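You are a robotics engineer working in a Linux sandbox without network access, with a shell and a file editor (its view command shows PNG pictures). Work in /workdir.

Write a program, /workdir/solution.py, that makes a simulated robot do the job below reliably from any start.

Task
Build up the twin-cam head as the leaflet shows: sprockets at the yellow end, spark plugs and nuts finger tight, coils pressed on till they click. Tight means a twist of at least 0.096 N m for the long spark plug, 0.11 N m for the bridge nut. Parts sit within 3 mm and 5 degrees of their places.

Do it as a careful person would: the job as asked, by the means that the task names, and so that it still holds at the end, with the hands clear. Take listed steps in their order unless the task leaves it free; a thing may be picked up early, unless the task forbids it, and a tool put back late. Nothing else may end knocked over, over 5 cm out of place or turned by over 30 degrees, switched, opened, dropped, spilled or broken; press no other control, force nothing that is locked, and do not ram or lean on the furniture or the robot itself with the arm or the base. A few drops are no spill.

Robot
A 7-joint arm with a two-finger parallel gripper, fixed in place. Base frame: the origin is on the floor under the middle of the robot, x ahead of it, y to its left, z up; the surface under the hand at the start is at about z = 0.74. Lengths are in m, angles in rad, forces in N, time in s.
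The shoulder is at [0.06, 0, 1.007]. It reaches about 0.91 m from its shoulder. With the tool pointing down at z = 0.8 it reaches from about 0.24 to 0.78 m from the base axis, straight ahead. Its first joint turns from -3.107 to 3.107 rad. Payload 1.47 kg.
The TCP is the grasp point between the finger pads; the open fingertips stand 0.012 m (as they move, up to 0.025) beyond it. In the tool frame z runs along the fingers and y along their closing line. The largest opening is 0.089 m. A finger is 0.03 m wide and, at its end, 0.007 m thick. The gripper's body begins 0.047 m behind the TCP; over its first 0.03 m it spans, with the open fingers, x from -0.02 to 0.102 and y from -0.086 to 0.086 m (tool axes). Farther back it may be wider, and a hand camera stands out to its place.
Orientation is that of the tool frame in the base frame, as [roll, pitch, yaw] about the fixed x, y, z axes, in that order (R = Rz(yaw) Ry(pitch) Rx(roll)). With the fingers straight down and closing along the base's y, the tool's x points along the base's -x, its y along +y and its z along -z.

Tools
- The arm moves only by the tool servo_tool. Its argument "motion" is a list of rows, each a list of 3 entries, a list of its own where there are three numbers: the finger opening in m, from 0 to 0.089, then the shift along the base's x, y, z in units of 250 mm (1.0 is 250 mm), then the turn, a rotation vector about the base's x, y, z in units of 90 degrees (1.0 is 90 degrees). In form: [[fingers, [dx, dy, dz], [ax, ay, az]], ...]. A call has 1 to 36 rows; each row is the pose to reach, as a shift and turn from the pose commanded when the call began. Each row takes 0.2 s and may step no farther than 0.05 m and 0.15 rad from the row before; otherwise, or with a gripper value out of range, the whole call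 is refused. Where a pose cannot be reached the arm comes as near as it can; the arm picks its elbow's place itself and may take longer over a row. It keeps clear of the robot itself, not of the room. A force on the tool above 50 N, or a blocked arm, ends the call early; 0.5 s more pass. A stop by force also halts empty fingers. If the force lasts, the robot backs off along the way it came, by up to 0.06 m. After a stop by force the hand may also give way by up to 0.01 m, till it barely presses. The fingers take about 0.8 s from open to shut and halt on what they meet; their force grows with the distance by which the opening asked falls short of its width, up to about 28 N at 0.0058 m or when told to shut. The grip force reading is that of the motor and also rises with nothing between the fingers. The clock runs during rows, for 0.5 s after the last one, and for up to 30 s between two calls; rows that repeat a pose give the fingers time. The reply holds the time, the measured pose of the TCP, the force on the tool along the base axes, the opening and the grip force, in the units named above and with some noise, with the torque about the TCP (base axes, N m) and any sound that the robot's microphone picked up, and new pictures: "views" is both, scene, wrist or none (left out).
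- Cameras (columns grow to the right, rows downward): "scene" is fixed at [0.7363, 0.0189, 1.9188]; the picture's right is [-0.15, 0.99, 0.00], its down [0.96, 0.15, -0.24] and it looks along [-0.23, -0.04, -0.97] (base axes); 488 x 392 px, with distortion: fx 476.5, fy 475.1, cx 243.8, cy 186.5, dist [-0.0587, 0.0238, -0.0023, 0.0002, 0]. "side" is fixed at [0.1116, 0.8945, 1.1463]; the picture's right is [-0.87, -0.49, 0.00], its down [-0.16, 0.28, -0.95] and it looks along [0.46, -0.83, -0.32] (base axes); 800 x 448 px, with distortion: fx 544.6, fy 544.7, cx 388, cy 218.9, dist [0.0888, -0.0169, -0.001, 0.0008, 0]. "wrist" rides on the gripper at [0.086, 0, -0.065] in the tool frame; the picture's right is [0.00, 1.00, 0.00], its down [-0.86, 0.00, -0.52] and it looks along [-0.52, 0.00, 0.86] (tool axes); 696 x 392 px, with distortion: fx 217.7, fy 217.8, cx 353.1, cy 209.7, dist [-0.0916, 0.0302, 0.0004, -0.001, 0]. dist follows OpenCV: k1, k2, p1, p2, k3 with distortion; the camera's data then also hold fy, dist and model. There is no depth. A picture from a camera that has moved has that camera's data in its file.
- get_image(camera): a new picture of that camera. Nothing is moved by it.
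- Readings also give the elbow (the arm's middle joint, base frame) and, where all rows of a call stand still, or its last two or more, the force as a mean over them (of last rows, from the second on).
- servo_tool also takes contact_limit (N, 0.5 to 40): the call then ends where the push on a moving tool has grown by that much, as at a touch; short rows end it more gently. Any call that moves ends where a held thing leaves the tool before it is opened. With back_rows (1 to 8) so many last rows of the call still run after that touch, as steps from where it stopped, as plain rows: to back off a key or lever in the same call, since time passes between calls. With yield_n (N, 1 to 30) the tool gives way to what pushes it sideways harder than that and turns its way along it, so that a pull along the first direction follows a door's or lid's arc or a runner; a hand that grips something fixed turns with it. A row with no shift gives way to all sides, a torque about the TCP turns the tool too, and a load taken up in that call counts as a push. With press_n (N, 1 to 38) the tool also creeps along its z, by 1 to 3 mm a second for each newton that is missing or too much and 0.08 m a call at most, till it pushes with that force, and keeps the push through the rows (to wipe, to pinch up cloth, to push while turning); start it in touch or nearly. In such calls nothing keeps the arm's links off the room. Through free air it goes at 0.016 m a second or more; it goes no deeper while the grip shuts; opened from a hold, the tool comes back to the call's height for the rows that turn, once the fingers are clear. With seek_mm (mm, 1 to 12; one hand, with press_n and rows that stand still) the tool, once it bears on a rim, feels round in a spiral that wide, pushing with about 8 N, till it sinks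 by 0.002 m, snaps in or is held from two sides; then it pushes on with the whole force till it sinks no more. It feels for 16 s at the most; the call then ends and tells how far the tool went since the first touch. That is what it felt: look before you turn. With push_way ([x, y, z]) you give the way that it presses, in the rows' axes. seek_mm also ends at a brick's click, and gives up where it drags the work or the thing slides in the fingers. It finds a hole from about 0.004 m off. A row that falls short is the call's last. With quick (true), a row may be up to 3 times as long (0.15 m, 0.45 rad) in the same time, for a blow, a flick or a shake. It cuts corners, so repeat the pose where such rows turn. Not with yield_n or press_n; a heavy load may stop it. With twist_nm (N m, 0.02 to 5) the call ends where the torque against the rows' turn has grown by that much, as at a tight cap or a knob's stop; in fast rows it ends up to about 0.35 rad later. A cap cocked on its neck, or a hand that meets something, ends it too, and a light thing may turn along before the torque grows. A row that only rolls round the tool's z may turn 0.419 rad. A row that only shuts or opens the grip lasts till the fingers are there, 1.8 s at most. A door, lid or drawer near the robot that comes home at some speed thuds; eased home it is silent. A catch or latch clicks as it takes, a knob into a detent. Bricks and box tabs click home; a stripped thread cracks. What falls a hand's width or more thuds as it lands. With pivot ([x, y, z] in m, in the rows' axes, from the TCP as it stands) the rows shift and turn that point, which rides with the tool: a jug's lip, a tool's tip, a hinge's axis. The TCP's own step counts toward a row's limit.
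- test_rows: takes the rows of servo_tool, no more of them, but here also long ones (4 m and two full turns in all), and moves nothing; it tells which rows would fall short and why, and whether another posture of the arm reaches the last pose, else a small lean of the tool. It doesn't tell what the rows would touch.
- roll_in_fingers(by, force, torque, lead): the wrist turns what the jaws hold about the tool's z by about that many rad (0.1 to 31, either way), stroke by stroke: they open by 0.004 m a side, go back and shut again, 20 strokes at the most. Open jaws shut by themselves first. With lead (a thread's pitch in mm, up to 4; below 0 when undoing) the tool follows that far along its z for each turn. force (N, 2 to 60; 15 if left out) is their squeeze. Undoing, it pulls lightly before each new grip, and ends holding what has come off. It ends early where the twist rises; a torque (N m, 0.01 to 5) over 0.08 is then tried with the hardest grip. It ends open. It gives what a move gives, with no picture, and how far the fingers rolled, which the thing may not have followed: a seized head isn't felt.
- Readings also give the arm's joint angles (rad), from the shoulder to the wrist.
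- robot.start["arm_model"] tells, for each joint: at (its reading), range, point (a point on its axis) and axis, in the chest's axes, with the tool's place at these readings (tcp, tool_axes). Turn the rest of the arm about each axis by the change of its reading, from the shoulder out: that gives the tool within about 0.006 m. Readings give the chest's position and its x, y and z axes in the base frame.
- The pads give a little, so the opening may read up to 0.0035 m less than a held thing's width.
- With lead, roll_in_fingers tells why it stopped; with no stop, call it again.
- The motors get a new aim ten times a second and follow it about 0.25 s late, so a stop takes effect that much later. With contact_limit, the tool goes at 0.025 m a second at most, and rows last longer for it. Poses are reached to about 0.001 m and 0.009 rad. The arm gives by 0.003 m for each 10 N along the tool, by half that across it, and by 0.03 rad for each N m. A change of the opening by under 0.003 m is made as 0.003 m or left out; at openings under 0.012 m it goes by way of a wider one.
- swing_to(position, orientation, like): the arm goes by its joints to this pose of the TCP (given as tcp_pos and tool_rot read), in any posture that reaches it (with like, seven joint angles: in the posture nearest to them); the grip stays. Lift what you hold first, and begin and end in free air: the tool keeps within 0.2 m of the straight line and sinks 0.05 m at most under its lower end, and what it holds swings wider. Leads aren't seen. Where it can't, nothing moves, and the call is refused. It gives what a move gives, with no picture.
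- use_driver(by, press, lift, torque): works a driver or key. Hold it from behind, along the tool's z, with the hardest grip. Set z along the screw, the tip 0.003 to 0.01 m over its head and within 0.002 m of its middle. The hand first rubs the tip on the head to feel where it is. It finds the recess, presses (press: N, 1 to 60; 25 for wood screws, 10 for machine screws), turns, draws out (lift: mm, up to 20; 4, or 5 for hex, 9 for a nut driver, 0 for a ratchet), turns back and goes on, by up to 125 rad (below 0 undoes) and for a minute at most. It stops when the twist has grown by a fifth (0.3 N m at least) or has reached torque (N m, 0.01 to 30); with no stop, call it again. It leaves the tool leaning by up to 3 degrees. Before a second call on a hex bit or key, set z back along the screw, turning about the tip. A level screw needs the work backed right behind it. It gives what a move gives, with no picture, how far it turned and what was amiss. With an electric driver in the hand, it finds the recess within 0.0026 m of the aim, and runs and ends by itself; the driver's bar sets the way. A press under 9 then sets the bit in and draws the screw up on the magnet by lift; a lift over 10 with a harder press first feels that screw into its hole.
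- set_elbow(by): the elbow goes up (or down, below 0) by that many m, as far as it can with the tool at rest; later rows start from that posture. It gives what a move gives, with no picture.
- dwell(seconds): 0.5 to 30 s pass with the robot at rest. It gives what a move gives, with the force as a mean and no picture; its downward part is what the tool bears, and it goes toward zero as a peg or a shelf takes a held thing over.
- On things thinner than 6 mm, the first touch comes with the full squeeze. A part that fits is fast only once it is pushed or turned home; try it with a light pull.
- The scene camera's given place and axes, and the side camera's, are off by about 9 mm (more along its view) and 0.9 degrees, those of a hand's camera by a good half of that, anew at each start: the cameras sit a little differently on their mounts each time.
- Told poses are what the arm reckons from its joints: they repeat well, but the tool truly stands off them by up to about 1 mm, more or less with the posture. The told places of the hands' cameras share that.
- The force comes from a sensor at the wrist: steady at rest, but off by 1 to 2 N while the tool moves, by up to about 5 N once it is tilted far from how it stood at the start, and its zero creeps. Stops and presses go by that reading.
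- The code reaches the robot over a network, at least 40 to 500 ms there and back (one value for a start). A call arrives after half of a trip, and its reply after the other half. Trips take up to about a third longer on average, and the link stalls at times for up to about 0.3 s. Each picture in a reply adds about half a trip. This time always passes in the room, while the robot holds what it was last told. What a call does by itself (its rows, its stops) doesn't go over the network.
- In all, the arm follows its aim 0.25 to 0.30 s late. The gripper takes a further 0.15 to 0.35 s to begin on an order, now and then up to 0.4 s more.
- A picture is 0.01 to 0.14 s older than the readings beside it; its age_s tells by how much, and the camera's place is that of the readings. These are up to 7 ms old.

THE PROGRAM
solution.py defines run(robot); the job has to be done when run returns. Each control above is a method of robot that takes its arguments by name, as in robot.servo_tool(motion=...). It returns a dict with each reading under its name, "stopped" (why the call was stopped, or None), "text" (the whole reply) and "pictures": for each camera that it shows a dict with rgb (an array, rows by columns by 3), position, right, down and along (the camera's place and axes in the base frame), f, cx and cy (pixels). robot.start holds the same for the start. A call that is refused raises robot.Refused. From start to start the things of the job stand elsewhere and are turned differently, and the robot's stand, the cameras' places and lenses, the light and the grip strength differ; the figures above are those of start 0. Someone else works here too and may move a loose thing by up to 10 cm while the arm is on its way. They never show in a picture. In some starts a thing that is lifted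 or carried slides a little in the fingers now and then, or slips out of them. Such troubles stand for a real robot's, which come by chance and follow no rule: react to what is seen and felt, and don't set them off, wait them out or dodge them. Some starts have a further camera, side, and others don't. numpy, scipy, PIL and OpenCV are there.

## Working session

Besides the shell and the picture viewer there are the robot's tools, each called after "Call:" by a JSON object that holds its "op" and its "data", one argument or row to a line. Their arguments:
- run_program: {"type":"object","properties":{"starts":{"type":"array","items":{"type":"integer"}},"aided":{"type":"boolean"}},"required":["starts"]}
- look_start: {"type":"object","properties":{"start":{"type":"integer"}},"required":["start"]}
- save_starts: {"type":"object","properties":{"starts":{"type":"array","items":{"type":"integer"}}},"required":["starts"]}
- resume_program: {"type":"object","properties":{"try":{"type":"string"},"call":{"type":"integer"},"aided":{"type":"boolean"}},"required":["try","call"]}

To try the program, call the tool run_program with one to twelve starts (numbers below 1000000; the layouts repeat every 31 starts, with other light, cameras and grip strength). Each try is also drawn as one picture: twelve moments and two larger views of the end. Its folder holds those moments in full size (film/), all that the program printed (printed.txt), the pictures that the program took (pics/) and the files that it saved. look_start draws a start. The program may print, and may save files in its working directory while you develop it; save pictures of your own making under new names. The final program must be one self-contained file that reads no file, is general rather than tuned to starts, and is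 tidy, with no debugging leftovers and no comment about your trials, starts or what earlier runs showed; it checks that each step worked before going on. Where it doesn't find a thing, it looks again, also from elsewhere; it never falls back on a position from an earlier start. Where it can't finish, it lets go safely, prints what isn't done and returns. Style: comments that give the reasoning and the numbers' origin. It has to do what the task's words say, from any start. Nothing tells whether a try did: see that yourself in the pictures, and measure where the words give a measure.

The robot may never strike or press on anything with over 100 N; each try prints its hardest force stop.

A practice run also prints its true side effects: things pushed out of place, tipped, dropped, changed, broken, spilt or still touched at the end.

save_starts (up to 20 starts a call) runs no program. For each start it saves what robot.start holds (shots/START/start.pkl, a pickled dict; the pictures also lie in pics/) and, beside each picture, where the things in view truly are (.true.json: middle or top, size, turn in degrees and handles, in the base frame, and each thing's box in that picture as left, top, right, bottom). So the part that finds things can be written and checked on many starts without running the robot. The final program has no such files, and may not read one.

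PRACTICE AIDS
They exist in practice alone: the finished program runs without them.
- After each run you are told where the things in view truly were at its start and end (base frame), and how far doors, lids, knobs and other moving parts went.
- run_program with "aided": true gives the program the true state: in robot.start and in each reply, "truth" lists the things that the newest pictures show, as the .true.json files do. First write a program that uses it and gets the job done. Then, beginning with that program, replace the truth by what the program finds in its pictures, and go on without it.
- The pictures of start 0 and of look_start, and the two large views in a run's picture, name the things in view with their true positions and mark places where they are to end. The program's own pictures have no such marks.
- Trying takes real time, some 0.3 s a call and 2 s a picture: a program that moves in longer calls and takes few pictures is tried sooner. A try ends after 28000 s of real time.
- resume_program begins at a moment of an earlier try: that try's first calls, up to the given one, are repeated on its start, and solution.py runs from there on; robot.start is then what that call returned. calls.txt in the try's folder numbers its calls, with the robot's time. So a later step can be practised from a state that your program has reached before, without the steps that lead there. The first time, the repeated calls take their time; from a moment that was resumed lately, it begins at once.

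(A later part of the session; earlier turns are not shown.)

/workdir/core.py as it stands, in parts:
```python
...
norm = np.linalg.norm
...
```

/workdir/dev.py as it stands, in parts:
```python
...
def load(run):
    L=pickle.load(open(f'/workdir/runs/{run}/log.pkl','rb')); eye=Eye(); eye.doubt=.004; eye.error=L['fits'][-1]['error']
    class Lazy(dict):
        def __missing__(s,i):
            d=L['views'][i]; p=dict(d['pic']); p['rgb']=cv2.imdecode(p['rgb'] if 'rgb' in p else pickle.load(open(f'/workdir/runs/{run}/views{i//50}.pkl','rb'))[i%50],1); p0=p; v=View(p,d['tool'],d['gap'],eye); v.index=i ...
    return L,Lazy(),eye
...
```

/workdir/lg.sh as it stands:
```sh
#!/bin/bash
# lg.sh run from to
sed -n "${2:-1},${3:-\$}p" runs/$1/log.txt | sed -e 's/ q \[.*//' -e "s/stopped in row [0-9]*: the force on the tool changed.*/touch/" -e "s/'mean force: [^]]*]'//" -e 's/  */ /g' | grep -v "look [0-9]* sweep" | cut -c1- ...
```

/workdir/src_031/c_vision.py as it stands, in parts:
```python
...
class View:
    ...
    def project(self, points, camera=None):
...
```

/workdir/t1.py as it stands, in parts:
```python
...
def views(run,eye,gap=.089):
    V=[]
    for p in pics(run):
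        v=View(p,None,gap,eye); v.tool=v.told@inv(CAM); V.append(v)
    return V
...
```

```bash
cd /workdir && cat src/e_bench.py src/e_finder.py
```

```text
# ---------------------------------------------------------------- the bench: what lies where, and how to get there

def aimed(point, direction, range_, roll):
    """The tool pose whose camera looks at the point from the given direction."""
    camera = pose(point + range_ * direction)
    right = unit(np.cross(outward(camera), direction))
    camera[:3, :3] = np.c_[right, np.cross(-direction, right), -direction]
    return camera @ turn(Z, roll) @ inv(CAMERA)


def widened(cells, radius):
    size = 2 * round(radius / Plan.CELL) + 1
    return cv2.dilate(cells, cv2.getStructuringElement(cv2.MORPH_ELLIPSE, (size, size)))


class Bench:
    def __init__(self, arm):
        self.arm = arm
        self.table = 0.74           # as told, till the head's deck has been measured
        self.head = None
        self.things = []            # all but the head and the thing in the hand
        self.carried = None         # points on the thing in the hand, in the tool frame
        self.plan = self.mat = None

    def obstacles(self, but=None):
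        return [solid for thing in self.things + [self.head] if thing not in (but, None) for solid in thing.solids]

    def loose(self, part):
        """What cannot be taken may be something else mistaken for the part: it stays an obstacle, and the part is sought anew."""
        return [thing for thing in self.things if thing.part is part and not thing.seat and thing.refusals < 3]

    def on(self, seat):
        return next((thing for thing in self.things if thing.seat is seat), None)

    def is_clear(self, path, margin, gap=None):
        hand = hand_points(round((self.arm.gap if gap is None else gap) / MM))
        points = np.vstack([*hand] + ([] if self.carried is None else [self.carried]))[::3]
        solids = self.obstacles() + [box((0, 2000), (-2000, 2000), (0, self.table / MM))]
        return all(distance(apply(T, points), solids, margin).min() >= margin for T in path)

    def travel(self, target, opening=None):
        """Goes the direct way where that is short and clear, else up, across by the joints, and down.

        The fingers are set first, as the room at the target was reckoned for that opening."""
        arm = self.arm
        if opening not in (None, arm.opening):
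            if not self.is_clear([arm.tool], 0.008, opening):
                arm.rise(self.table + 0.25)
            arm.open(opening)
        direct = arc(arm.tool, target)
        wandered = max(abs(arm.reply["joint angles"][k]) for k in (2, 4)) > 1       # both are 0 with the elbow upright
        if apart(arm.tool, target) < 0.22 and not wandered and not any(map(overreach, direct)) and self.is_clear(direct, 0.012):
            with suppress(Short):
                return arm.move(*direct)
        # At 0.29 m over the table all but the leaflet is passed; go higher till that is too.
        for height in self.table + np.arange(0.29, 0.46, 0.04):
            up, down = climb(arm.tool, height), climb(target, height)[::-1]
            if self.is_clear(arc(up[-1], down[0]), 0.03):
                break
        arm.rise(height)
        arm.swing(down[0])
        if len(down) > 1:
            arm.move(*down[1:], speed=0.15)

    def relief(self, but=None):
        """How high (m over the table) things stand on each cell of the plan."""
        points = skin(self.obstacles(but), 0.003)
        tops = np.zeros(self.plan.shape, np.float32)
        np.maximum.at(tops, self.plan.cells(points), points[:, 2] - self.table)
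        return widened(tops, Plan.CELL)

    def sunk(self, points, tops):
        """By how much the points would have to rise to rest on the relief."""
        return np.max(tops[self.plan.cells(points)] + self.table - points[:, 2])

    def route(self, start, goal, tops):
        """The way over the table along which a fall does least harm: over open mat, and onto the head from its nearest side."""
        step = 6
        radius = norm(self.plan.grid - SHOULDER[:2], axis=-1)
        risk = (1 + 100 * widened(tops, 0.025) + 30 * np.maximum(widened(tops, 0.11) - 0.07, 0)
                + 20 * widened(np.float32(~self.mat), 0.06) + 10 * ((radius < 0.3) | (radius > 0.68)))[::step, ::step]
        index = np.arange(risk.size).reshape(risk.shape)
        pairs = [(index[1:], index[:-1], 1), (index[:, 1:], index[:, :-1], 1),
                 (index[1:, 1:], index[:-1, :-1], 2 ** 0.5), (index[1:, :-1], index[:-1, 1:], 2 ** 0.5)]
        a, b, length = np.hstack([np.broadcast_arrays(a.ravel(), b.ravel(), length) for a, b, length in pairs])
        a, b = a.astype(int), b.astype(int)
        graph = sparse.csr_matrix((length * (risk.flat[a] + risk.flat[b]), (a, b)), (risk.size, risk.size))
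        first, last = index[tuple(cells // step for cells in self.plan.cells(np.array([start, goal])))]
        toward_goal = dijkstra(graph, directed=False, indices=last, return_predecessors=True)[1]
        nodes = [first]
        while nodes[-1] != last:
            nodes.append(toward_goal[nodes[-1]])
        corners = ndimage.gaussian_filter1d(self.plan.grid[::step, ::step].reshape(-1, 2)[nodes], 1.5, axis=0, mode="nearest")
        return np.vstack([start[:2], corners[2:-2], goal[:2]])

    def carry(self, target):
        """Takes the held thing to the pose just over whatever is beneath, so that it has not far to fall if it slips.

        Returns a picture from there."""
        arm, tops = self.arm, self.relief()
        start, centre = arm.tool, self.carried.mean(0)
        corners = self.route(apply(start, centre), apply(target, centre), tops)
        run = np.r_[0, np.cumsum(norm(np.diff(corners, axis=0), axis=1))] + 1e-9 * np.arange(len(corners))
        turning = abs(twist(target) - twist(start)) + norm(spin(*map(untwisted, (start, target))))
        shares = np.linspace(0, 1, int(max(run[-1] / 0.028, turning / 0.1)) + 2)
        tops, points = widened(tops, 0.01), np.vstack([*hand_points(round(arm.gap / MM)), self.carried])
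        path, heights = [], []
        for share in shares:
            x, y = (np.interp(share * run[-1], run, corners[:, k]) for k in (0, 1))
            T = blend(start, target, share, np.arctan2(y - SHOULDER[1], x - SHOULDER[0]))
            T[:3, 3] += (x, y, self.table) - apply(T, centre)
            path.append(T)
            heights.append(T[2, 3] + self.sunk(apply(T, points), tops) + 0.014)
        heights[0], heights[-1] = max(heights[0], start[2, 3]), max(heights[-1], target[2, 3])
        # The arm cuts corners, so each rise is kept for a step longer and left by a slope.
        reach = np.abs(shares[:, None] - shares) * (len(shares) - 1)
        heights = np.max(heights - 0.045 * np.maximum(reach - 1, 0), axis=1)
        path = [within_reach(raised(T, (height - T[2, 3]) / MM)) for T, height in zip(path, heights)]
        with suppress(Short):
            arm.move(*climb(start, heights[0]), speed=0.15)
            return arm.move(*path, target, look=True)
        self.travel(target)
        return arm.look()

    def look_at(self, point, wanted=Z, range_=0.19):
        """A picture of the point, from as near the wanted direction as there is reach, room and a free line of sight."""
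        directions = [Z] + [np.array([np.sin(t) * np.cos(a), np.sin(t) * np.sin(a), np.cos(t)])
                            for t in np.array([14, 28, 42]) * DEG for a in np.arange(12) * 30 * DEG]
        options = sorted(product(directions, (1, 1.25, 1.5, 1.9), (0, 1, -1)),
                         key=lambda o: norm(o[0] - unit(wanted)) + 0.7 * o[1] + 0.1 * abs(o[2]))
        for direction, farther, roll in options:
            T = aimed(point, direction, range_ * farther, roll)
            sight = point + direction * np.arange(0.045, range_, 0.01)[:, None]
            if in_reach(T) and distance(sight, self.obstacles()).min() > 0.006 and self.is_clear([T], 0.025, OPEN):
                self.travel(T, OPEN)
                return self.arm.look()
        raise Trouble("there is no place to look from")

    def sweep(self, offset=0):
        """Pictures of the whole table, from two arcs round the robot; the hand stays above the leaflet's top."""
        side = 1 if self.arm.tool[1, 3] > 0 else -1
        views = []
        for radius, lean, bearings in ((0.58, 0, (56, 28, 0, -28, -56)), (0.48, 14, (-60, -30, 0, 30, 60))):
            for angle in (side * np.array(bearings) + offset) * DEG:
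                out = np.array([np.cos(angle), np.sin(angle), 0])
                camera = (SHOULDER + radius * out) * (1, 1, 0) + (self.table + 0.41) * Z
                self.travel(aimed(camera, unit(Z + np.tan(lean * DEG) * out), 0, 0), OPEN)
                views.append(self.arm.look())
        return views

    def lay_out(self, views):
        """The plan of the table, and the mat in it: the convex hull of the largest green area."""
        self.plan = Plan(views, self.table, (0.05, -0.9), (1.15, 0.9))
        green = cv2.morphologyEx((self.plan.layer("green", 0) > 0.6).astype(np.uint8), cv2.MORPH_OPEN, np.ones((5, 5), np.uint8))
        outlines = cv2.findContours(green, cv2.RETR_EXTERNAL, cv2.CHAIN_APPROX_SIMPLE)[0]
        if not outlines:
            raise Trouble("the table is not in sight")
        self.mat = cv2.fillConvexPoly(0 * green, cv2.convexHull(max(outlines, key=cv2.contourArea)), 1) > 0

    def find_head(self, views):
        """The head's pose from the one picture that shows it best: that does not need the pictures to agree."""
        matches = [match for view in views
                   for match in Plan([view], self.table, view.camera[:2, 3] - 0.3, view.camera[:2, 3] + 0.3).match(HEAD, most=1)]
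        if not matches:
            raise Trouble("the head is not in sight")
        return max(matches, key=lambda match: match[0])[1]

    def calibrate(self, far_views):
        """Learns how the camera sits by turning the hand over the head, whose bores make a fine target."""
        arm, T = self.arm, self.find_head(far_views)
        self.head = Thing(HEAD, T)
        views = []
        for angle in np.array([135, 45, -45, -135]) * DEG:
            self.travel(pose(T[:3, 3] + 0.13 * Z, Z * (bearing(T) + angle)) @ DOWN)
            views.append(arm.look())
        # The mount is off by up to a centimetre, too much for edges: first make each picture's own match agree.
        bores = np.c_[BORES, np.zeros(8)] * MM
        seen = [(view, view.project(apply(found @ turn(Z, np.pi * (found[:3, 0] @ T[:3, 0] < 0)), bores))) for view in views
                for _, found in Plan([view], self.table, T[:2, 3] - 0.16, T[:2, 3] + 0.16).match(HEAD, most=1)]

        def moved(x):
            return nudged(T, np.r_[x[6:8], 0, 0, 0, x[8]])

        x = least_squares(lambda x: np.concatenate([x / np.repeat([0.004, 0.008, 0.03], 3)] + [
            (view.project(apply(moved(x), bores), nudged(view.told, x[:6])) - uv).ravel() / 3 for view, uv in seen]),
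            np.zeros(9), loss="soft_l1", x_scale=0.01).x
        arm.eye.error = x[:6]
        T, _ = fit(HEAD, moved(x), views, start=5, calibrate=True)
        # With upright fingers a high camera looks just like a low deck; pictures with a leaning hand tell them apart.
        for roll in (-1.6, 0, 1.6):
            self.travel(aimed(T[:3, 3], Z, 0.22, roll))
            views.append(arm.look())
        views += [view for view in far_views if norm((view.camera[:3, 3] - T[:3, 3])[:2]) < 0.3]
        arm.eye.doubt = 0.004
        T, share = fit(HEAD, T, views, loose=(5, 5, 10, 0, 0, 3), start=4, calibrate=True)
        self.table = T[2, 3] - DECK * MM
        if share < 0.5:
            raise Trouble("the camera could not be calibrated")
        self.head.pose = self.yellow_end_first(T, far_views)

    def yellow_end_first(self, T, views):
        """The head's pattern is the same both ways round; the yellow patch on one corner's sides decides."""
        faces = [(np.array([(103, y, z) for y in range(-78, -60, 4) for z in range(-40, -14, 4)]) * MM, X),
                 (np.array([(x, -83, z) for x in range(80, 100, 4) for z in range(-40, -14, 4)]) * MM, -Y)]

        def yellow(T):
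            return max([0] + [view.colour("brass", view.project(apply(T, points))[None]).mean()
                              for view in views for points, normal in faces
                              if unit(apply(inv(T), view.camera[:3, 3]) - points[0]) @ normal > 0.2])

        ends = [T, T @ turn(Z, np.pi)]
        for end in ends + [None]:
            first, second = sorted(ends, key=yellow, reverse=True)
            if yellow(first) > yellow(second) + 0.3:
                return first
            if end is not None:
                views = views + [self.look_at(apply(end, np.array([0.11, -0.09, -0.02])), end[:3, :3] @ (1, -1, 1.5), 0.25)]
        raise Trouble("the yellow end is not in sight")

    def take_stock(self, views):
        """Finds every loose thing in the pictures, large ones first, so that their details are not taken for small ones."""
        self.lay_out(views)
        plan, self.things = self.plan, []
        free = self.mat & ~plan.under(self.head.solids, 0.004) & (norm(plan.grid - SHOULDER[:2], axis=-1) < REACH)
        for kind in (LEAFLET, TRAY, CRADLE, RACK):
            taken = plan.under([solid for thing in self.things for solid in thing.solids], 0)
            self.things += [Thing(kind, T) for _, T in plan.match(kind, free & ~taken)[:1]]
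        free &= ~plan.under([s for thing in self.things if thing.kind is LEAFLET for s in thing.solids], 0)
        for part, kinds in LOOKS.items():
            matches = []
            for kind in kinds:
                for score, T in plan.match(kind, free):
                    nearest = sorted(views, key=lambda view: apart(view.camera, T))[:4]
                    T, share = fit(kind, T, nearest, axes=Thing(kind, T).level, obstacles=self.obstacles())
                    if part is COIL:
                        T = turned_to_connector(T, nearest)
                    matches.append((score + share * (len(kinds) > 1), Thing(kind, T)))
            chosen = []
            for _, thing in sorted(matches, key=lambda match: -match[0]):
                core = skin(thing.solids[:1], 0.01)
                if len(chosen) < part.count and all(distance(core, other.solids).min() > -0.003 for other in chosen):
                    chosen.append(thing)
                    free &= ~plan.under(thing.solids, 0.004)
            self.things += chosen

    def survey(self):
        """Where something is not found in the first round of pictures, more are taken from in between."""
        views = []
        for offset in (0, 14, -7):
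            with suppress(Trouble):
                views += self.sweep(offset)
                if self.plan is None:
                    self.calibrate(views)
                self.take_stock(views)
                if offset or all(len(self.loose(part)) == part.count for part in LOOKS):
                    return
        raise Missing("the head was not found")


# ---------------------------------------------------------------- looking closely, and looking again

# Shares of matching edges: a thing in the open scores 0.6 or more, chance edges seldom over 0.45.
SURE, LIKELY = 0.57, 0.45


class Finder(Bench):
    def __init__(self, arm):
        super().__init__(arm)
        self.overview = None        # of the head, as it was after the last finished step

    def is_over_head(self, thing):
        return np.all(np.abs((inv(self.head.pose) @ thing.pose)[:2, 3]) < (0.105, 0.085))

    def is_buried(self, thing):
        return self.is_over_head(thing) and thing.pose[2, 3] < self.head.pose[2, 3] - 0.006

    def look_over(self):
        """A picture of the whole head, aimed short so that the fingers hide none of it. It also shows if the work nudged it."""
        view = self.look_at(self.head.pose[:3, 3] - 0.045 * outward(self.head.pose), range_=0.24)
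        T, share = fit(HEAD, self.head.pose, [view], loose=(2, 2, 0.3, 0, 0, 1), obstacles=self.obstacles(self.head), start=3)
        if share > 0.6 and np.abs(apply(T, HEAD.hull) - apply(self.head.pose, HEAD.hull)).max() > 0.0015:
            for thing in self.things:
                if thing.seat:
                    thing.pose = T @ inv(self.head.pose) @ thing.pose
            self.head.pose = T
        return view

    def look_round(self, thing, angles):
        """Pictures from 35 degrees off the vertical, at these angles from the thing's length."""
        range_ = 0.15 + 0.25 * np.ptp(thing.part.hull, axis=0).max()
        first = bearing(thing.pose) if thing.stands else heading(thing.level)
        return [self.look_at(thing.pose[:3, 3], turn(Z, first + angle * DEG)[:3, :3] @ (0.7, 0, 1), range_) for angle in angles]

    def matched(self, guess, thing, views, start, loose=None):
        """How well the thing's edges match once a guess of it has been moved onto them, and the guess after that."""
        T, share = fit(guess.kind, guess.pose, views, loose, guess.level, self.obstacles(thing), start=start)
        return share, Thing(guess.kind, T)

    def adopt(self, thing, found, views):
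        """Takes over what was found, and makes out what edges don't tell: where a sprocket or a connector is."""
        thing.kind, thing.pose = found.kind, found.pose
        if thing.part in CAMSHAFTS:
            thing.pose = turned_to_sprocket(thing.pose, views)
        if thing.part is COIL:
            thing.pose = turned_to_connector(thing.pose, views)
            if thing.stands:
                thing.kind = STANDING_COIL
                for start in (4, 2):
                    thing.pose = self.matched(thing, thing, views, start, (3, 3, 3, 1, 1, 10))[1].pose

    def locate(self, thing):
        """Finds the thing anew, as somebody may have moved it, and returns the close pictures."""
        views = [self.look_at(thing.pose[:3, 3], range_=0.22 if thing.part in CAMSHAFTS else 0.18)]
        if not thing.kind.stances:
            if thing.kind.loose[2] > 1:     # it may lie on something: look from both sides for its height and slope
                views += self.look_round(thing, (90, -90))
            share, found = self.matched(thing, thing, views, 8)
            if share > 0.6:
                self.adopt(thing, found, views)
                return views
        return self.examine(thing, views)

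    def rested(self, thing, tops):
        """The thing lowered onto what is beneath it, at the slope that lets it sink deepest."""
        slopes = (0,) if thing.stands else np.arange(-30, 31, 3) * DEG
        poses = [thing.level @ turn(Y, slope) @ inv(thing.level) @ thing.pose for slope in slopes]
        poses = [raised(T, self.sunk(apply(T, thing.part.hull), tops) / MM) for T in poses]
        return Thing(thing.kind, min(poses, key=lambda T: T[2, 3]))

    def examine(self, thing, views, is_known=True):
        """Looks at the thing from all round, and tries every way in which it may have come to rest.

        Where it is known or seated, it gets some credit. An empty bore looks like a tappet sunk deep into the deck.
        What has only been seen from afar may be something else, so it has to match beyond doubt."""
        part, kind = thing.part, FALLEN[thing.part]
        place = next(iter(self.sightings(part, views[:1], thing)), thing)
        views = views + self.look_round(place, (30, 150, -90)[len(views) // 3:])
        tops = self.relief(thing)
        # Without a pattern's match, only a piece of a long thing may have been seen.
        slides = (0, -14, 14, -28, 28) if place is thing and not is_known and part not in (TAPPET, NUT) else (0,)
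        guesses = [(0, self.rested(Thing(kind, pose(place.pose[:3, 3], Z * heading(place.level)) @ shift(x) @ stance), tops))
                   for stance in kind.stances for x in slides]
        guesses += [(0, Thing(kind, seen.pose)) for seen in self.sightings(part, views, thing)[:2]] + [(0.1, thing)] * is_known
        guesses += [(0.1, Thing(kind, self.head.pose @ seat.pose)) for seat in self.free_seats(part)
                    if norm((self.head.pose @ seat.pose - thing.pose)[:2, 3]) < 0.02]
        results = [(*self.matched(guess, thing, views, 8), credit) for credit, guess in guesses]
        share, found, credit = max([(0, thing, 0)] + [result for result in results if not self.is_buried(result[1])],
                                   key=lambda result: result[0] + result[2])
        least = SURE if is_known and not (thing.share or thing.tried) else LIKELY
        if share + credit < least or any(apart(found.pose, other.pose) < 0.008 for other in self.things
                                         if other.part is part and other is not thing):
            raise Gone(thing)
        if part in (TAPPET, NUT, BRIDGE) and found.level[2, 2] > 0.97:
            found = self.flattened(found, thing, views, share, tops)
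        if part is TAPPET and (found.stands or not is_known):
            found.pose = turned_to_shim(found.pose, views)
        elif part is TAPPET and found.axis @ thing.axis < 0:
            found.pose = found.pose @ UPSIDE_DOWN
        self.adopt(thing, found, views)
        thing.share = share
        thing.seat = next((seat for seat in self.free_seats(part) if self.sits(thing, seat)), None)
        return views

    def flattened(self, found, thing, views, share, tops):
        """Short edges tell a tilt only to some 7 degrees, so a thing that matches about as well on a face stands on it."""
        if found.part is not BRIDGE and not found.stands:
            return found
        level = found.level
        flat = Thing(found.kind, pose(level[:3, 3], Z * heading(level)) @ inv(level) @ found.pose)
        depth = self.sunk(apply(flat.pose, flat.part.hull), 0 * tops)
        is_on_table = depth > -0.004
        flat.kind = replace(flat.kind, loose=(5, 5, 0.4 if is_on_table else 3, 0, 0, 3 * (found.part is BRIDGE)))
        flat.pose = raised(flat.pose, is_on_table * depth / MM)
        flat_share, flat = self.matched(flat, thing, views, 3)
        return flat if flat_share > share - 0.1 else found

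    def free_seats(self, part):
        return [seat for seat in SEATS if seat.part is part and not self.on(seat)]

    def sits(self, thing, seat):
        """Its bore, studs or bearings hold a thing to its place and let it sink no lower, so this need only tell in from out."""
        goal = self.head.pose @ seat.pose
        off = min(norm(spin(thing.pose, goal @ turn(Z, angle * DEG))) for angle in seat.turns)
        step = (thing.pose - goal)[:3, 3]
        return norm(step[:2]) < 0.003 and -0.005 < step[2] < 0.003 and off < 15 * DEG

    def sightings(self, part, views, near=None):
        """What looks like the part and is not known as something else, the best match first; near a thing, or anywhere in reach.

        It may lie on a fixture, but more likely on the table."""
        if near:
            centre, radius = near.pose[:2, 3], 0.045
            plan = Plan(views, self.table, centre - 0.2, centre + 0.2)
        else:
            centre, radius = SHOULDER[:2], REACH
            cameras = np.array([view.camera[:2, 3] for view in views])
            plan = Plan(views, self.table, cameras.min(0) - 0.4, cameras.max(0) + 0.4)
        known = [solid for thing in self.things + [self.head] if thing is not near and thing.kind not in (TRAY, CRADLE, RACK)
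                 for solid in thing.solids]
        free = ((widened(np.uint8(self.mat), 0.02)[self.plan.cells(plan.grid)] > 0) & ~plan.under(known, 0.002)
                & (norm(plan.grid - centre, axis=-1) < radius))
        matches = [(score - 0.002 * lift, Thing(kind, T)) for kind in LOOKS[part] for lift in (0, 12, 24, 36)
                   for score, T in plan.match(replace(kind, least=0.6 * kind.least), free, lift, most=4)]
        found = []
        for _, thing in sorted(matches, key=lambda match: -match[0]):
            if all(thing.kind is not other.kind or norm((thing.pose - other.pose)[:2, 3]) > 0.02 for other in found):
                found.append(thing)
        return found

    def changes(self, part):
        """What has come onto the head since its last overview: grey on grey shows only against the older picture."""
        centre, view = self.head.pose[:2, 3], self.look_over()
        plans = [Plan([v], self.table, centre - 0.16, centre + 0.16) for v in (self.overview, view)]
        change = 0
        for colour in ("light", "blue"):
            old, new = (np.log(plan.layer(colour, DECK) + 0.05) for plan in plans)
            new -= np.median(new - old)
            change = np.maximum(change, np.maximum(new - widened(old, Plan.CELL), -widened(-old, Plan.CELL) - new))
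        labels, count = ndimage.label(widened(np.uint8(change > 0.2), 0.004))
        blobs = sorted((plans[0].grid[labels == i + 1] for i in range(count)), key=len, reverse=True)
        tops, things = self.relief(), []
        for blob in blobs[:3]:
            middle, (length, width), angle = cv2.minAreaRect(np.float32(blob / MM))
            # The blob lies where the line of sight meets the deck; the thing, where that line comes down on something.
            ray = np.linspace(view.camera[:3, 3], (*np.multiply(middle, MM), self.table + DECK * MM), 120)
            ray = np.vstack([ray, ray[1:] + ray[-1] - ray[0]])
            point = ray[np.argmax(ray[:, 2] < self.table + tops[self.plan.cells(ray)] + 0.01)]
            things += [Thing(FALLEN[part], pose(point, Z * (angle + 90 * (width > length)) * DEG) @ FALLEN[part].stances[0])]
        return things

    def suspects(self, part, last):
        """Rounds of looking for where a missing thing may be, from the likeliest place on."""
        def round_the_head():
            corners = [apply(self.head.pose, np.array([x, y, -DECK]) * MM) for x, y in product(both(130), both(110))]
            return [self.look_at(at, unit(at - self.head.pose[:3, 3]) + 1.5 * Z, 0.28) for at in corners]

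        if last and self.is_over_head(last):
            yield lambda: [self.rested(last, self.relief())]
            yield lambda: self.changes(part)
        if last:
            yield lambda: self.sightings(part, [self.look_at(np.r_[last.pose[:2, 3], self.table], range_=0.33)])
        yield lambda: self.sightings(part, self.sweep())
        yield lambda: self.changes(part)
        yield lambda: self.sightings(part, round_the_head())
        yield lambda: self.sightings(part, self.sweep(14))

    def search(self, part, last=None):
        """Looks for a missing thing, given how it was last seen; tells whether it turned up.

        A doubtful find will do only if nothing better is seen anywhere."""
        examined, doubtful = [], []
        for look in self.suspects(part, last):
            suspects = []
            with suppress(Trouble):
                suspects = [thing for thing in look() if all(apart(thing.pose, T) > 0.008 for T in examined)]
            for thing in suspects[:3]:
                examined.append(thing.pose)
                self.things.append(thing)
                with suppress(Trouble):
                    self.examine(thing, [self.look_at(thing.pose[:3, 3], range_=0.2)], is_known=False)
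                    if thing.share > SURE:
                        return True
                    doubtful.append(thing)
                self.things.remove(thing)
        self.things += sorted(doubtful, key=lambda thing: thing.share)[-1:]
        return bool(doubtful)
```

```bash
cd /workdir && n=$(grep -n "search nut" runs/033_start73/log.txt | head -1 | cut -d: -f1); ./lg.sh 033_start73 $((n-10)) $((n+45)) | grep -v "fit \|look "; cat d1.py; cat scene.py | head -40
```

```text
>> take NUT [0.311 0.4754 0.7476] z[0. 0. 1.] x[1. 0. 0.] hand[ 0. -0. -1.] twist 2 mounts True 1713
 shut [0.3107 0.4744 0.7717] gap 0.0144 F [-0.6, 0.0, 0.4] T [-0.03, -0.09, 0.01] []
 stop move 1733 [0.5988, 0.1475, 0.8845] F [-0.6, 0.2, 0.0] g 0.0 stopped in row 19: the held thing left the tool; the commanded pose is now the measured one []
!! TROUBLE insert it slipped out of the fingers 1733
>> free_hand 1733
>> search nut F_NUT [0.5988 0.1475 0.8605] z[ 0. -0. 1.] x[ 1. -0.05 -0. ] 1735
>> examine NUT [0.5803 0.1669 0.7476] z[0. 0. 1.] x[1. 0. 0.] 1744
 found F_NUT [0.581 0.167 0.7452] z[ 0.19 0.1 -0.98] x[0.97 0.13 0.2 ] 0.74
>> examine F_NUT [0.581 0.167 0.7452] z[ 0.19 0.1 -0.98] x[0.97 0.13 0.2 ] 1765
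 found F_NUT [0.5809 0.1675 0.7445] z[ 0.21 0.11 -0.97] x[ 0.98 -0.02 0.21] 0.73
!! TROUBLE bring there is no way to take the nut 1782
>> free_hand 1782
>> examine F_NUT [0.5809 0.1675 0.7445] z[ 0.21 0.11 -0.97] x[ 0.98 -0.02 0.21] 1790
from dev import *
import collections
def state(run,k=-1):
    b,L,V=offline(run)
    b.things=[Thing(kind_of(n),T,None if s is None else SEATS[s]) for n,T,s in L['states'][k]]
    return b,L,V
if __name__=='__main__':
  for run,part,si in (('022_start4',BRIDGE,13),('022_start6',TAPPET,9)):
    b,L,V=state(run)
    print(run,'head',b.head.pose[:3,3],heading(b.head.pose)/DEG)
    for t in b.things:
        if not t.seat: print('  ',show(t))
    th=b.loose(part)[0]
    G=grips_for(th)
    c=collections.Counter()
    for g in G:
        T=th.pose@g.tool
        r=(in_reach(T),in_reach(raised(T,40)),in_reach(T@shift(z=-60)))
        gap=b.room(T,g.width+g.spare,b.obstacles(th)+th.solids,60)[0] if all(r) else None
        c[r]+=1
        if all(r): print('   hand',np.round(T[:3,2],2),'twist',round(twist(T)/DEG),'mounts',g.mounts,'gap',round(gap*1000,1),'cost',round(g.cost,2))
    print(c)
"""rebuild a surveyed scene from a run's log.txt (no pictures needed)"""
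from dev import *
import re
NAMES={k.name:k for k in (LEAFLET,TRAY,CRADLE,RACK,INLET,EXHAUST,BRIDGE,COIL,PLUG,TAPPET,NUT)}
def scene(run):
    class FakeArm: gap=.089
    b=Builder(FakeArm())
    for l in open(f'/workdir/runs/{run}/log.txt'):
        m=re.match(r'eye.*head \[(.*)\] (\S+)',l)
        if m: b.head=Thing(HEAD,pose(np.array(m[1].split(),float),Z*float(m[2])*DEG)); b.table=b.head.pose[2,3]-.08
        m=re.match(r'    ([a-z ]+) \[(.*)\] (-?\d+)$',l)
        if m and m[1] in NAMES:
            k=NAMES[m[1]]
            if k is LEAFLET: b.things=[]
            b.things.append(Thing(k,pose(np.array(m[2].split(),float),Z*float(m[3])*DEG)@k.stance))
    b.plan=Plan([],b.table,(0.05,-0.9),(1.15,0.9)); g=b.plan.grid-b.head.pose[:2,3]
    b.mat=(g[...,0]>-.22)&(g[...,0]<.42)&(abs(g[...,1])<.56)
    return b
```

```bash
cd /workdir && n=$(grep -n "search tappet" runs/033_start70/log.txt | head -1 | cut -d: -f1); ./lg.sh 033_start70 $((n-6)) $((n+900)) | grep -v "fit \|look \|free_hand\|>> examine" | head -110
```

```text
 shut [0.3329 0.2856 0.7818] gap 0.0275 F [0.4, -0.2, 0.5] T [0.01, 0.05, -0.01] []
 stop move 501 [0.446, 0.2526, 0.819] F [0.2, -0.2, 0.2] g 0.0 stopped in row 6: the held thing left the tool; the commanded pose is now the measured one []
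!! TROUBLE insert it slipped out of the fingers 501
>> search tappet F_TAPPET [0.446 0.2526 0.7905] z[ 0. -0. 1.] x[ 0.98 -0.21 -0. ] 502
!! TROUBLE examine the tappet is not where it was expected 524
!! TROUBLE examine the tappet is not where it was expected 549
!! TROUBLE examine the tappet is not where it was expected 579
!! TROUBLE examine the tappet is not where it was expected 642
 found F_TAPPET [0.4335 0.2383 0.7539] z[-0.9 -0.43 -0.02] x[-0.02 0.1 -1. ] 0.56
!! TROUBLE examine the tappet is not where it was expected 699
!! TROUBLE examine the tappet is not where it was expected 726
!! TROUBLE examine the tappet is not where it was expected 748
!! TROUBLE examine the tappet is not where it was expected 771
!! TROUBLE examine the tappet is not where it was expected 830
 found F_TAPPET [0.433 0.2383 0.7545] z[-0.85 -0.53 0.02] x[ 0.1 -0.19 -0.98] 0.64
>> take TAPPET [0.4384 0.3833 0.7535] z[0. 0. 1.] x[1. 0. 0.] hand[ 0. -0. -1.] twist 0 mounts True 866
 shut [0.4384 0.3836 0.7821] gap 0.0275 F [0.6, -0.5, 0.4] T [0.07, 0.12, 0.0] []
 stop feel 895 [0.6154, -0.0222, 0.8659] F [0.3, -0.2, 0.5] g 0.0272 touch
 stop stay 904 [0.6141, -0.0221, 0.8522] F [1.3, -0.2, 0.6] g 0.0272 stopped in row 2: it sank and bears again, or is held from two sides; the commanded pose is now the measured one [, 'the tool went 
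 stay {'press_n': 8, 'seek_mm': 4, 'push_way': [0, 0, -1]} [ 0.6141 -0.0221 0.8522] gap 0.0272 F [1.3, -0.2, 0.6] T [0.09, 0.07, 0.01] [, 'the tool went since the first touch: [-0.0014, 0.0001, 0.0003
 stop feel 905 [0.6143, -0.022, 0.8519] F [2.0, -0.3, 0.1] g 0.0272 touch
 insert [ 0.6144 -0.022 0.8519] gap 0.0345 F [0.8, -0.5, 0.3] T [0.06, 0.14, 0.0] []
 real 445 rss 416
>> fill 6 tappet 917
>> take TAPPET [0.443 0.4337 0.7533] z[0. 0. 1.] x[1. 0. 0.] hand[ 0. -0. -1.] twist 4 mounts True 928
 shut [0.4431 0.4341 0.7814] gap 0.028 F [0.7, -0.7, 0.3] T [0.06, 0.13, -0.01] []
 stop feel 959 [0.5248, 0.0584, 0.8472] F [0.9, -0.8, 0.7] g 0.028 touch
 insert [0.5249 0.0584 0.8472] gap 0.0345 F [1.3, -0.4, 0.1] T [0.04, 0.14, 0.0] []
 real 60 rss 416
>> fill 7 tappet 972
 found F_TAPPET [0.433 0.2383 0.7543] z[-0.86 -0.51 0.05] x[-0.03 -0.04 -1. ] 0.63
>> take F_TAPPET [0.433 0.2383 0.7543] z[-0.86 -0.51 0.05] x[-0.03 -0.04 -1. ] hand[-0.04 0.08 -1. ] twist 122 mounts False 998
 shut [0.4366 0.2421 0.7774] gap 0.0355 F [0.6, -0.2, 0.2] T [-0.01, 0.1, 0.01] []
!! TROUBLE take the fingers shut to 35 mm on the tappet 1019
 found F_TAPPET [0.4331 0.2383 0.7543] z[-0.87 -0.48 0.08] x[-0.09 -0.01 -1. ] 0.59
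>> take F_TAPPET [0.4331 0.2383 0.7543] z[-0.87 -0.48 0.08] x[-0.09 -0.01 -1. ] hand[-0.07 -0.04 -1. ] twist -55 mounts False 1052
 shut [0.4355 0.2467 0.775 ] gap 0.036 F [0.7, -0.3, 0.2] T [0.01, 0.1, -0.01] []
!! TROUBLE take the fingers shut to 36 mm on the tappet 1075
 found F_TAPPET [0.4332 0.2383 0.7543] z[-0.87 -0.5 0.06] x[ 0. -0.12 -0.99] 0.62
>> take F_TAPPET [0.4332 0.2383 0.7543] z[-0.87 -0.5 0.06] x[ 0. -0.12 -0.99] hand[-0.12 -0.28 -0.95] twist 140 mounts False 1105
 shut [0.4396 0.2513 0.7736] gap 0.0372 F [1.0, -0.1, -0.3] T [-0.02, 0.16, -0.02] []
!! TROUBLE take the fingers shut to 37 mm on the tappet 1127
 found F_TAPPET [0.434 0.238 0.7539] z[-0.88 -0.47 0.05] x[-0.14 0.16 -0.98] 0.63
>> take F_TAPPET [0.434 0.238 0.7539] z[-0.88 -0.47 0.05] x[-0.14 0.16 -0.98] hand[-0.04 0.08 -1. ] twist 125 mounts False 1160
 shut [0.4367 0.2418 0.777 ] gap 0.036 F [0.9, -0.1, 0.0] T [0.01, 0.16, 0.04] []
!! TROUBLE take the fingers shut to 36 mm on the tappet 1181
 found F_TAPPET [0.435 0.2381 0.754 ] z[-0.88 -0.48 -0.01] x[-0.1 0.2 -0.98] 0.68
>> take F_TAPPET [0.435 0.2381 0.754 ] z[-0.88 -0.48 -0.01] x[-0.1 0.2 -0.98] hand[ 0.01 0.26 -0.97] twist -55 mounts False 1214
 shut [0.4325 0.2444 0.7764] gap 0.0355 F [0.5, 0.0, -0.3] T [-0.02, 0.06, 0.01] []
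!! TROUBLE take the fingers shut to 35 mm on the tappet 1237
 found F_TAPPET [0.4354 0.238 0.7537] z[-0.88 -0.48 0.01] x[-0.1 0.17 -0.98] 0.63
>> take F_TAPPET [0.4354 0.238 0.7537] z[-0.88 -0.48 0.01] x[-0.1 0.17 -0.98] hand[ 0. 0.37 -0.93] twist 126 mounts False 1268
 shut [0.4346 0.2401 0.7764] gap 0.0355 F [0.4, 0.0, -0.4] T [0.01, 0.08, 0.01] []
!! TROUBLE take the fingers shut to 35 mm on the tappet 1291
 found F_TAPPET [0.4358 0.2383 0.754 ] z[-0.89 -0.47 0.01] x[ 0.03 -0.09 -1. ] 0.62
>> take F_TAPPET [0.4358 0.2383 0.754 ] z[-0.89 -0.47 0.01] x[ 0.03 -0.09 -1. ] hand[-0. 0.25 -0.97] twist -54 mounts False 1324
 shut [0.4341 0.2439 0.7767] gap 0.0355 F [0.6, 0.0, 0.1] T [0.03, 0.11, 0.02] []
!! TROUBLE take the fingers shut to 35 mm on the tappet 1347
 found F_TAPPET [0.436 0.2384 0.7537] z[-0.89 -0.45 0.01] x[ 0.16 -0.34 -0.93] 0.64
>> take F_TAPPET [0.436 0.2384 0.7537] z[-0.89 -0.45 0.01] x[ 0.16 -0.34 -0.93] hand[ 0.01 0.37 -0.93] twist 127 mounts False 1378
 shut [0.4348 0.2403 0.7778] gap 0.0352 F [0.6, -0.2, 0.3] T [-0.01, 0.06, 0.01] []
!! TROUBLE take the fingers shut to 35 mm on the tappet 1400
 found F_TAPPET [0.4364 0.239 0.7538] z[-0.9 -0.43 0.01] x[ 0.25 -0.53 -0.81] 0.65
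>> take F_TAPPET [0.4364 0.239 0.7538] z[-0.9 -0.43 0.01] x[ 0.25 -0.53 -0.81] hand[-0.01 -0.11 -0.99] twist -52 mounts False 1432
 shut [0.4377 0.2513 0.7733] gap 0.0355 F [0.4, -0.1, 0.4] T [0.01, 0.07, -0.01] []
!! TROUBLE take the fingers shut to 35 mm on the tappet 1456
 found F_TAPPET [0.4376 0.2385 0.7536] z[-0.92 -0.4 0.02] x[ 0.18 -0.46 -0.87] 0.65
>> take F_TAPPET [0.4376 0.2385 0.7536] z[-0.92 -0.4 0.02] x[ 0.18 -0.46 -0.87] hand[ 0.02 -0.26 -0.96] twist 117 mounts False 1491
 shut [0.4364 0.2509 0.7744] gap 0.026 F [0.1, 0.2, 0.2] T [-0.02, 0.0, -0.01] []
 stop move 1511 [0.4367, 0.2509, 0.8066] F [-0.1, 0.1, 0.1] g 0.0 stopped in row 4: the held thing left the tool; the commanded pose is now the measured one []
!! TROUBLE take it slipped out of the fingers 1511
>> search tappet F_TAPPET [0.4378 0.2387 0.786 ] z[-0.92 -0.39 -0.01] x[ 0.14 -0.32 -0.94] 1512
 found F_TAPPET [0.4307 0.2449 0.7543] z[-0.98 -0.2 -0. ] x[ 0.04 -0.17 -0.98] 0.68
 found F_TAPPET [0.4308 0.2449 0.7546] z[-0.98 -0.18 0. ] x[-0. 0.02 -1. ] 0.64
>> take F_TAPPET [0.4308 0.2449 0.7546] z[-0.98 -0.18 0. ] x[-0. 0.02 -1. ] hand[-0. -0. -1.] twist -67 mounts False 1569
 shut [0.4298 0.2494 0.7794] gap 0.026 F [-0.1, -0.3, 0.0] T [0.01, 0.01, 0.0] []
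>> put_down [0.428 0.409 0.755] z[-0.89 0.45 -0. ] 1592
 stop move 1597 [0.4224, 0.326, 0.8177] F [0.4, -0.5, 0.5] g 0.0 stopped in row 7: the held thing left the tool; the commanded pose is now the measured one []
!! TROUBLE put_down it slipped out of the fingers 1597
>> search tappet F_TAPPET [0.4221 0.3215 0.7931] z[-0.99 0.11 -0.01] x[-0.01 -0.16 -0.99] 1598
!! TROUBLE examine the tappet is not where it was expected 1629
!! TROUBLE examine the tappet is not where it was expected 1646
!! TROUBLE examine the tappet is not where it was expected 1668
!! TROUBLE examine the tappet is not where it was expected 1732
!! TROUBLE examine the tappet is not where it was expected 1759
!! TROUBLE examine the tappet is not where it was expected 1778
!! TROUBLE examine the tappet is not where it was expected 1806
!! TROUBLE examine the tappet is not where it was expected 1832
!! TROUBLE examine the tappet is not where it was expected 1860
!! TROUBLE examine the tappet is not where it was expected 1917
!! TROUBLE examine the tappet is not where it was expected 1947
!! TROUBLE examine the tappet is not where it was expected 1967
 found F_TAPPET [0.798 0.2579 0.7755] z[-0.08 -0.08 0.99] x[ 1. -0.01 0.08] 0.49
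!! TROUBLE examine the tappet is not where it was expected 2053
!! TROUBLE examine the tappet is not where it was expected 2076
!! TROUBLE examine the tappet is not where it was expected 2099
>> search tappet F_TAPPET [0.798 0.2579 0.7755] z[-0.08 -0.08 0.99] x[ 1. -0.01 0.08] 2099
!! TROUBLE examine the tappet is not where it was expected 2133
!! TROUBLE examine the tappet is not where it was expected 2157
!! TROUBLE examine the tappet is not where it was expected 2173
!! TROUBLE examine the tappet is not where it was expected 2235
!! TROUBLE examine the tappet is not where it was expected 2262
!! TROUBLE examine the tappet is not where it was expected 2289
!! TROUBLE examine the tappet is not where it was expected 2317
!! TROUBLE examine the tappet is not where it was expected 2343
 found F_TAPPET [0.5905 0.1138 0.7759] z[-0. -0. 1.] x[ 1. -0. -0.] 0.47
!! TROUBLE examine the tappet is not where it was expected 2427
!! TROUBLE examine the tappet is not where it was expected 2457
 found F_TAPPET [0.5054 0.2701 0.7546] z[ 1. -0.07 -0.01] x[-0.02 -0.03 -1. ] 0.66
 found F_TAPPET [0.5053 0.2703 0.7556] z[ 1. -0.04 -0. ] x[-0. -0.01 -1. ] 0.68
```

```bash
cd /workdir && grep -n "look .* \(take\|examine\) \(9[7-9][0-9]\|10[0-2][0-9]\) " runs/033_start70/log.txt | cut -c1-80; grep -n "look .* examine 17[4-9][0-9] " runs/033_start73/log.txt | cut -c1-80; cat > pv.py <<'E'
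"""pv.py run x y z half views... : crops round a point"""
from dev import *
run=sys.argv[1]; p=np.array(sys.argv[2:5],float); h=int(sys.argv[5]); L,V,eye=load(run); out=[]
for i in map(int,sys.argv[6:]):
    v=V[i]; u=v.project(p[None])[0]; im=v.pic['rgb']
    out.append(cv2.resize(cv2.getRectSubPix(im,(2*h,2*h),(float(u[0]),float(u[1]))),(400,400),interpolation=cv2.INTER_CUBIC))
    print(i,[(t['name'][-6:],t['centre'],t['yaw'],t['tilt']) for t in v.truth or [] if norm(np.array(t['centre'])-p)<.05])
while len(out)%3: out.append(0*out[0])
cv2.imwrite('/workdir/pv.png',np.vstack([np.hstack(out[i:i+3]) for i in range(0,len(out),3)])[...,::-1])
E
```

```text
290:  look 122 examine 981 [0.4152 0.2463 0.8209] q [ 0.71  0.08 -0.04  2.44 -0.
291:  look 123 examine 986 [0.396  0.2024 0.8416] q [ 1.7  -0.44 -1.12  2.81  1.
292:  look 124 examine 998 [0.4147 0.2374 0.8204] q [ 0.54  0.01  0.05  2.6  -0.
301:  look 125 take 1006 [0.4365 0.2409 0.8363] q [0.52 0.12 0.01 2.31 0.14 0.71
571:  look 178 examine 1748 [0.565  0.1939 0.8438] q [ 0.24  0.33  0.22  2.05 -0
572:  look 179 examine 1752 [0.5284 0.201  0.8281] q [ 0.61  0.29  0.02  2.25 -1
573:  look 180 examine 1760 [0.5627 0.1924 0.8078] q [ 0.76  0.47 -0.3   1.96 -0
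587:  look 182 examine 1769 [0.5656 0.1939 0.844 ] q [ 0.6   0.32 -0.15  2.07 -0
588:  look 183 examine 1773 [0.5289 0.2011 0.8278] q [ 1.1   0.32 -0.5   2.25 -1
589:  look 184 examine 1782 [0.5632 0.1927 0.8074] q [ 0.77  0.47 -0.31  1.96 -0
603:  look 186 examine 1794 [0.565  0.1946 0.8434] q [ 0.62  0.32 -0.18  2.07 -0
604:  look 187 examine 1798 [0.5281 0.2004 0.8283] q [ 1.08  0.31 -0.48  2.26 -1
```

```bash
cd /workdir && python3 pv.py 033_start70 0.433 0.238 0.754 60 122 123 125 && cp pv.png pv1.png && python3 pv.py 033_start73 0.581 0.167 0.745 70 178 179 180 && python3 -c "
import cv2,numpy as np
cv2.imwrite('pv.png',np.vstack([cv2.imread('pv1.png'),cv2.imread('pv.png')]))"
```

```text
122 [('tappet', [0.433, 0.239, 0.754], -60.0, 90), ('bridge', [0.441, 0.211, 0.752], -87.0, 0)]
123 [('tappet', [0.433, 0.239, 0.754], -60.0, 90), ('bridge', [0.441, 0.211, 0.752], -87.0, 0)]
125 [('tappet', [0.433, 0.239, 0.754], -60.0, 90), ('bridge', [0.441, 0.211, 0.752], -87.0, 0)]
178 []
179 []
180 []
```

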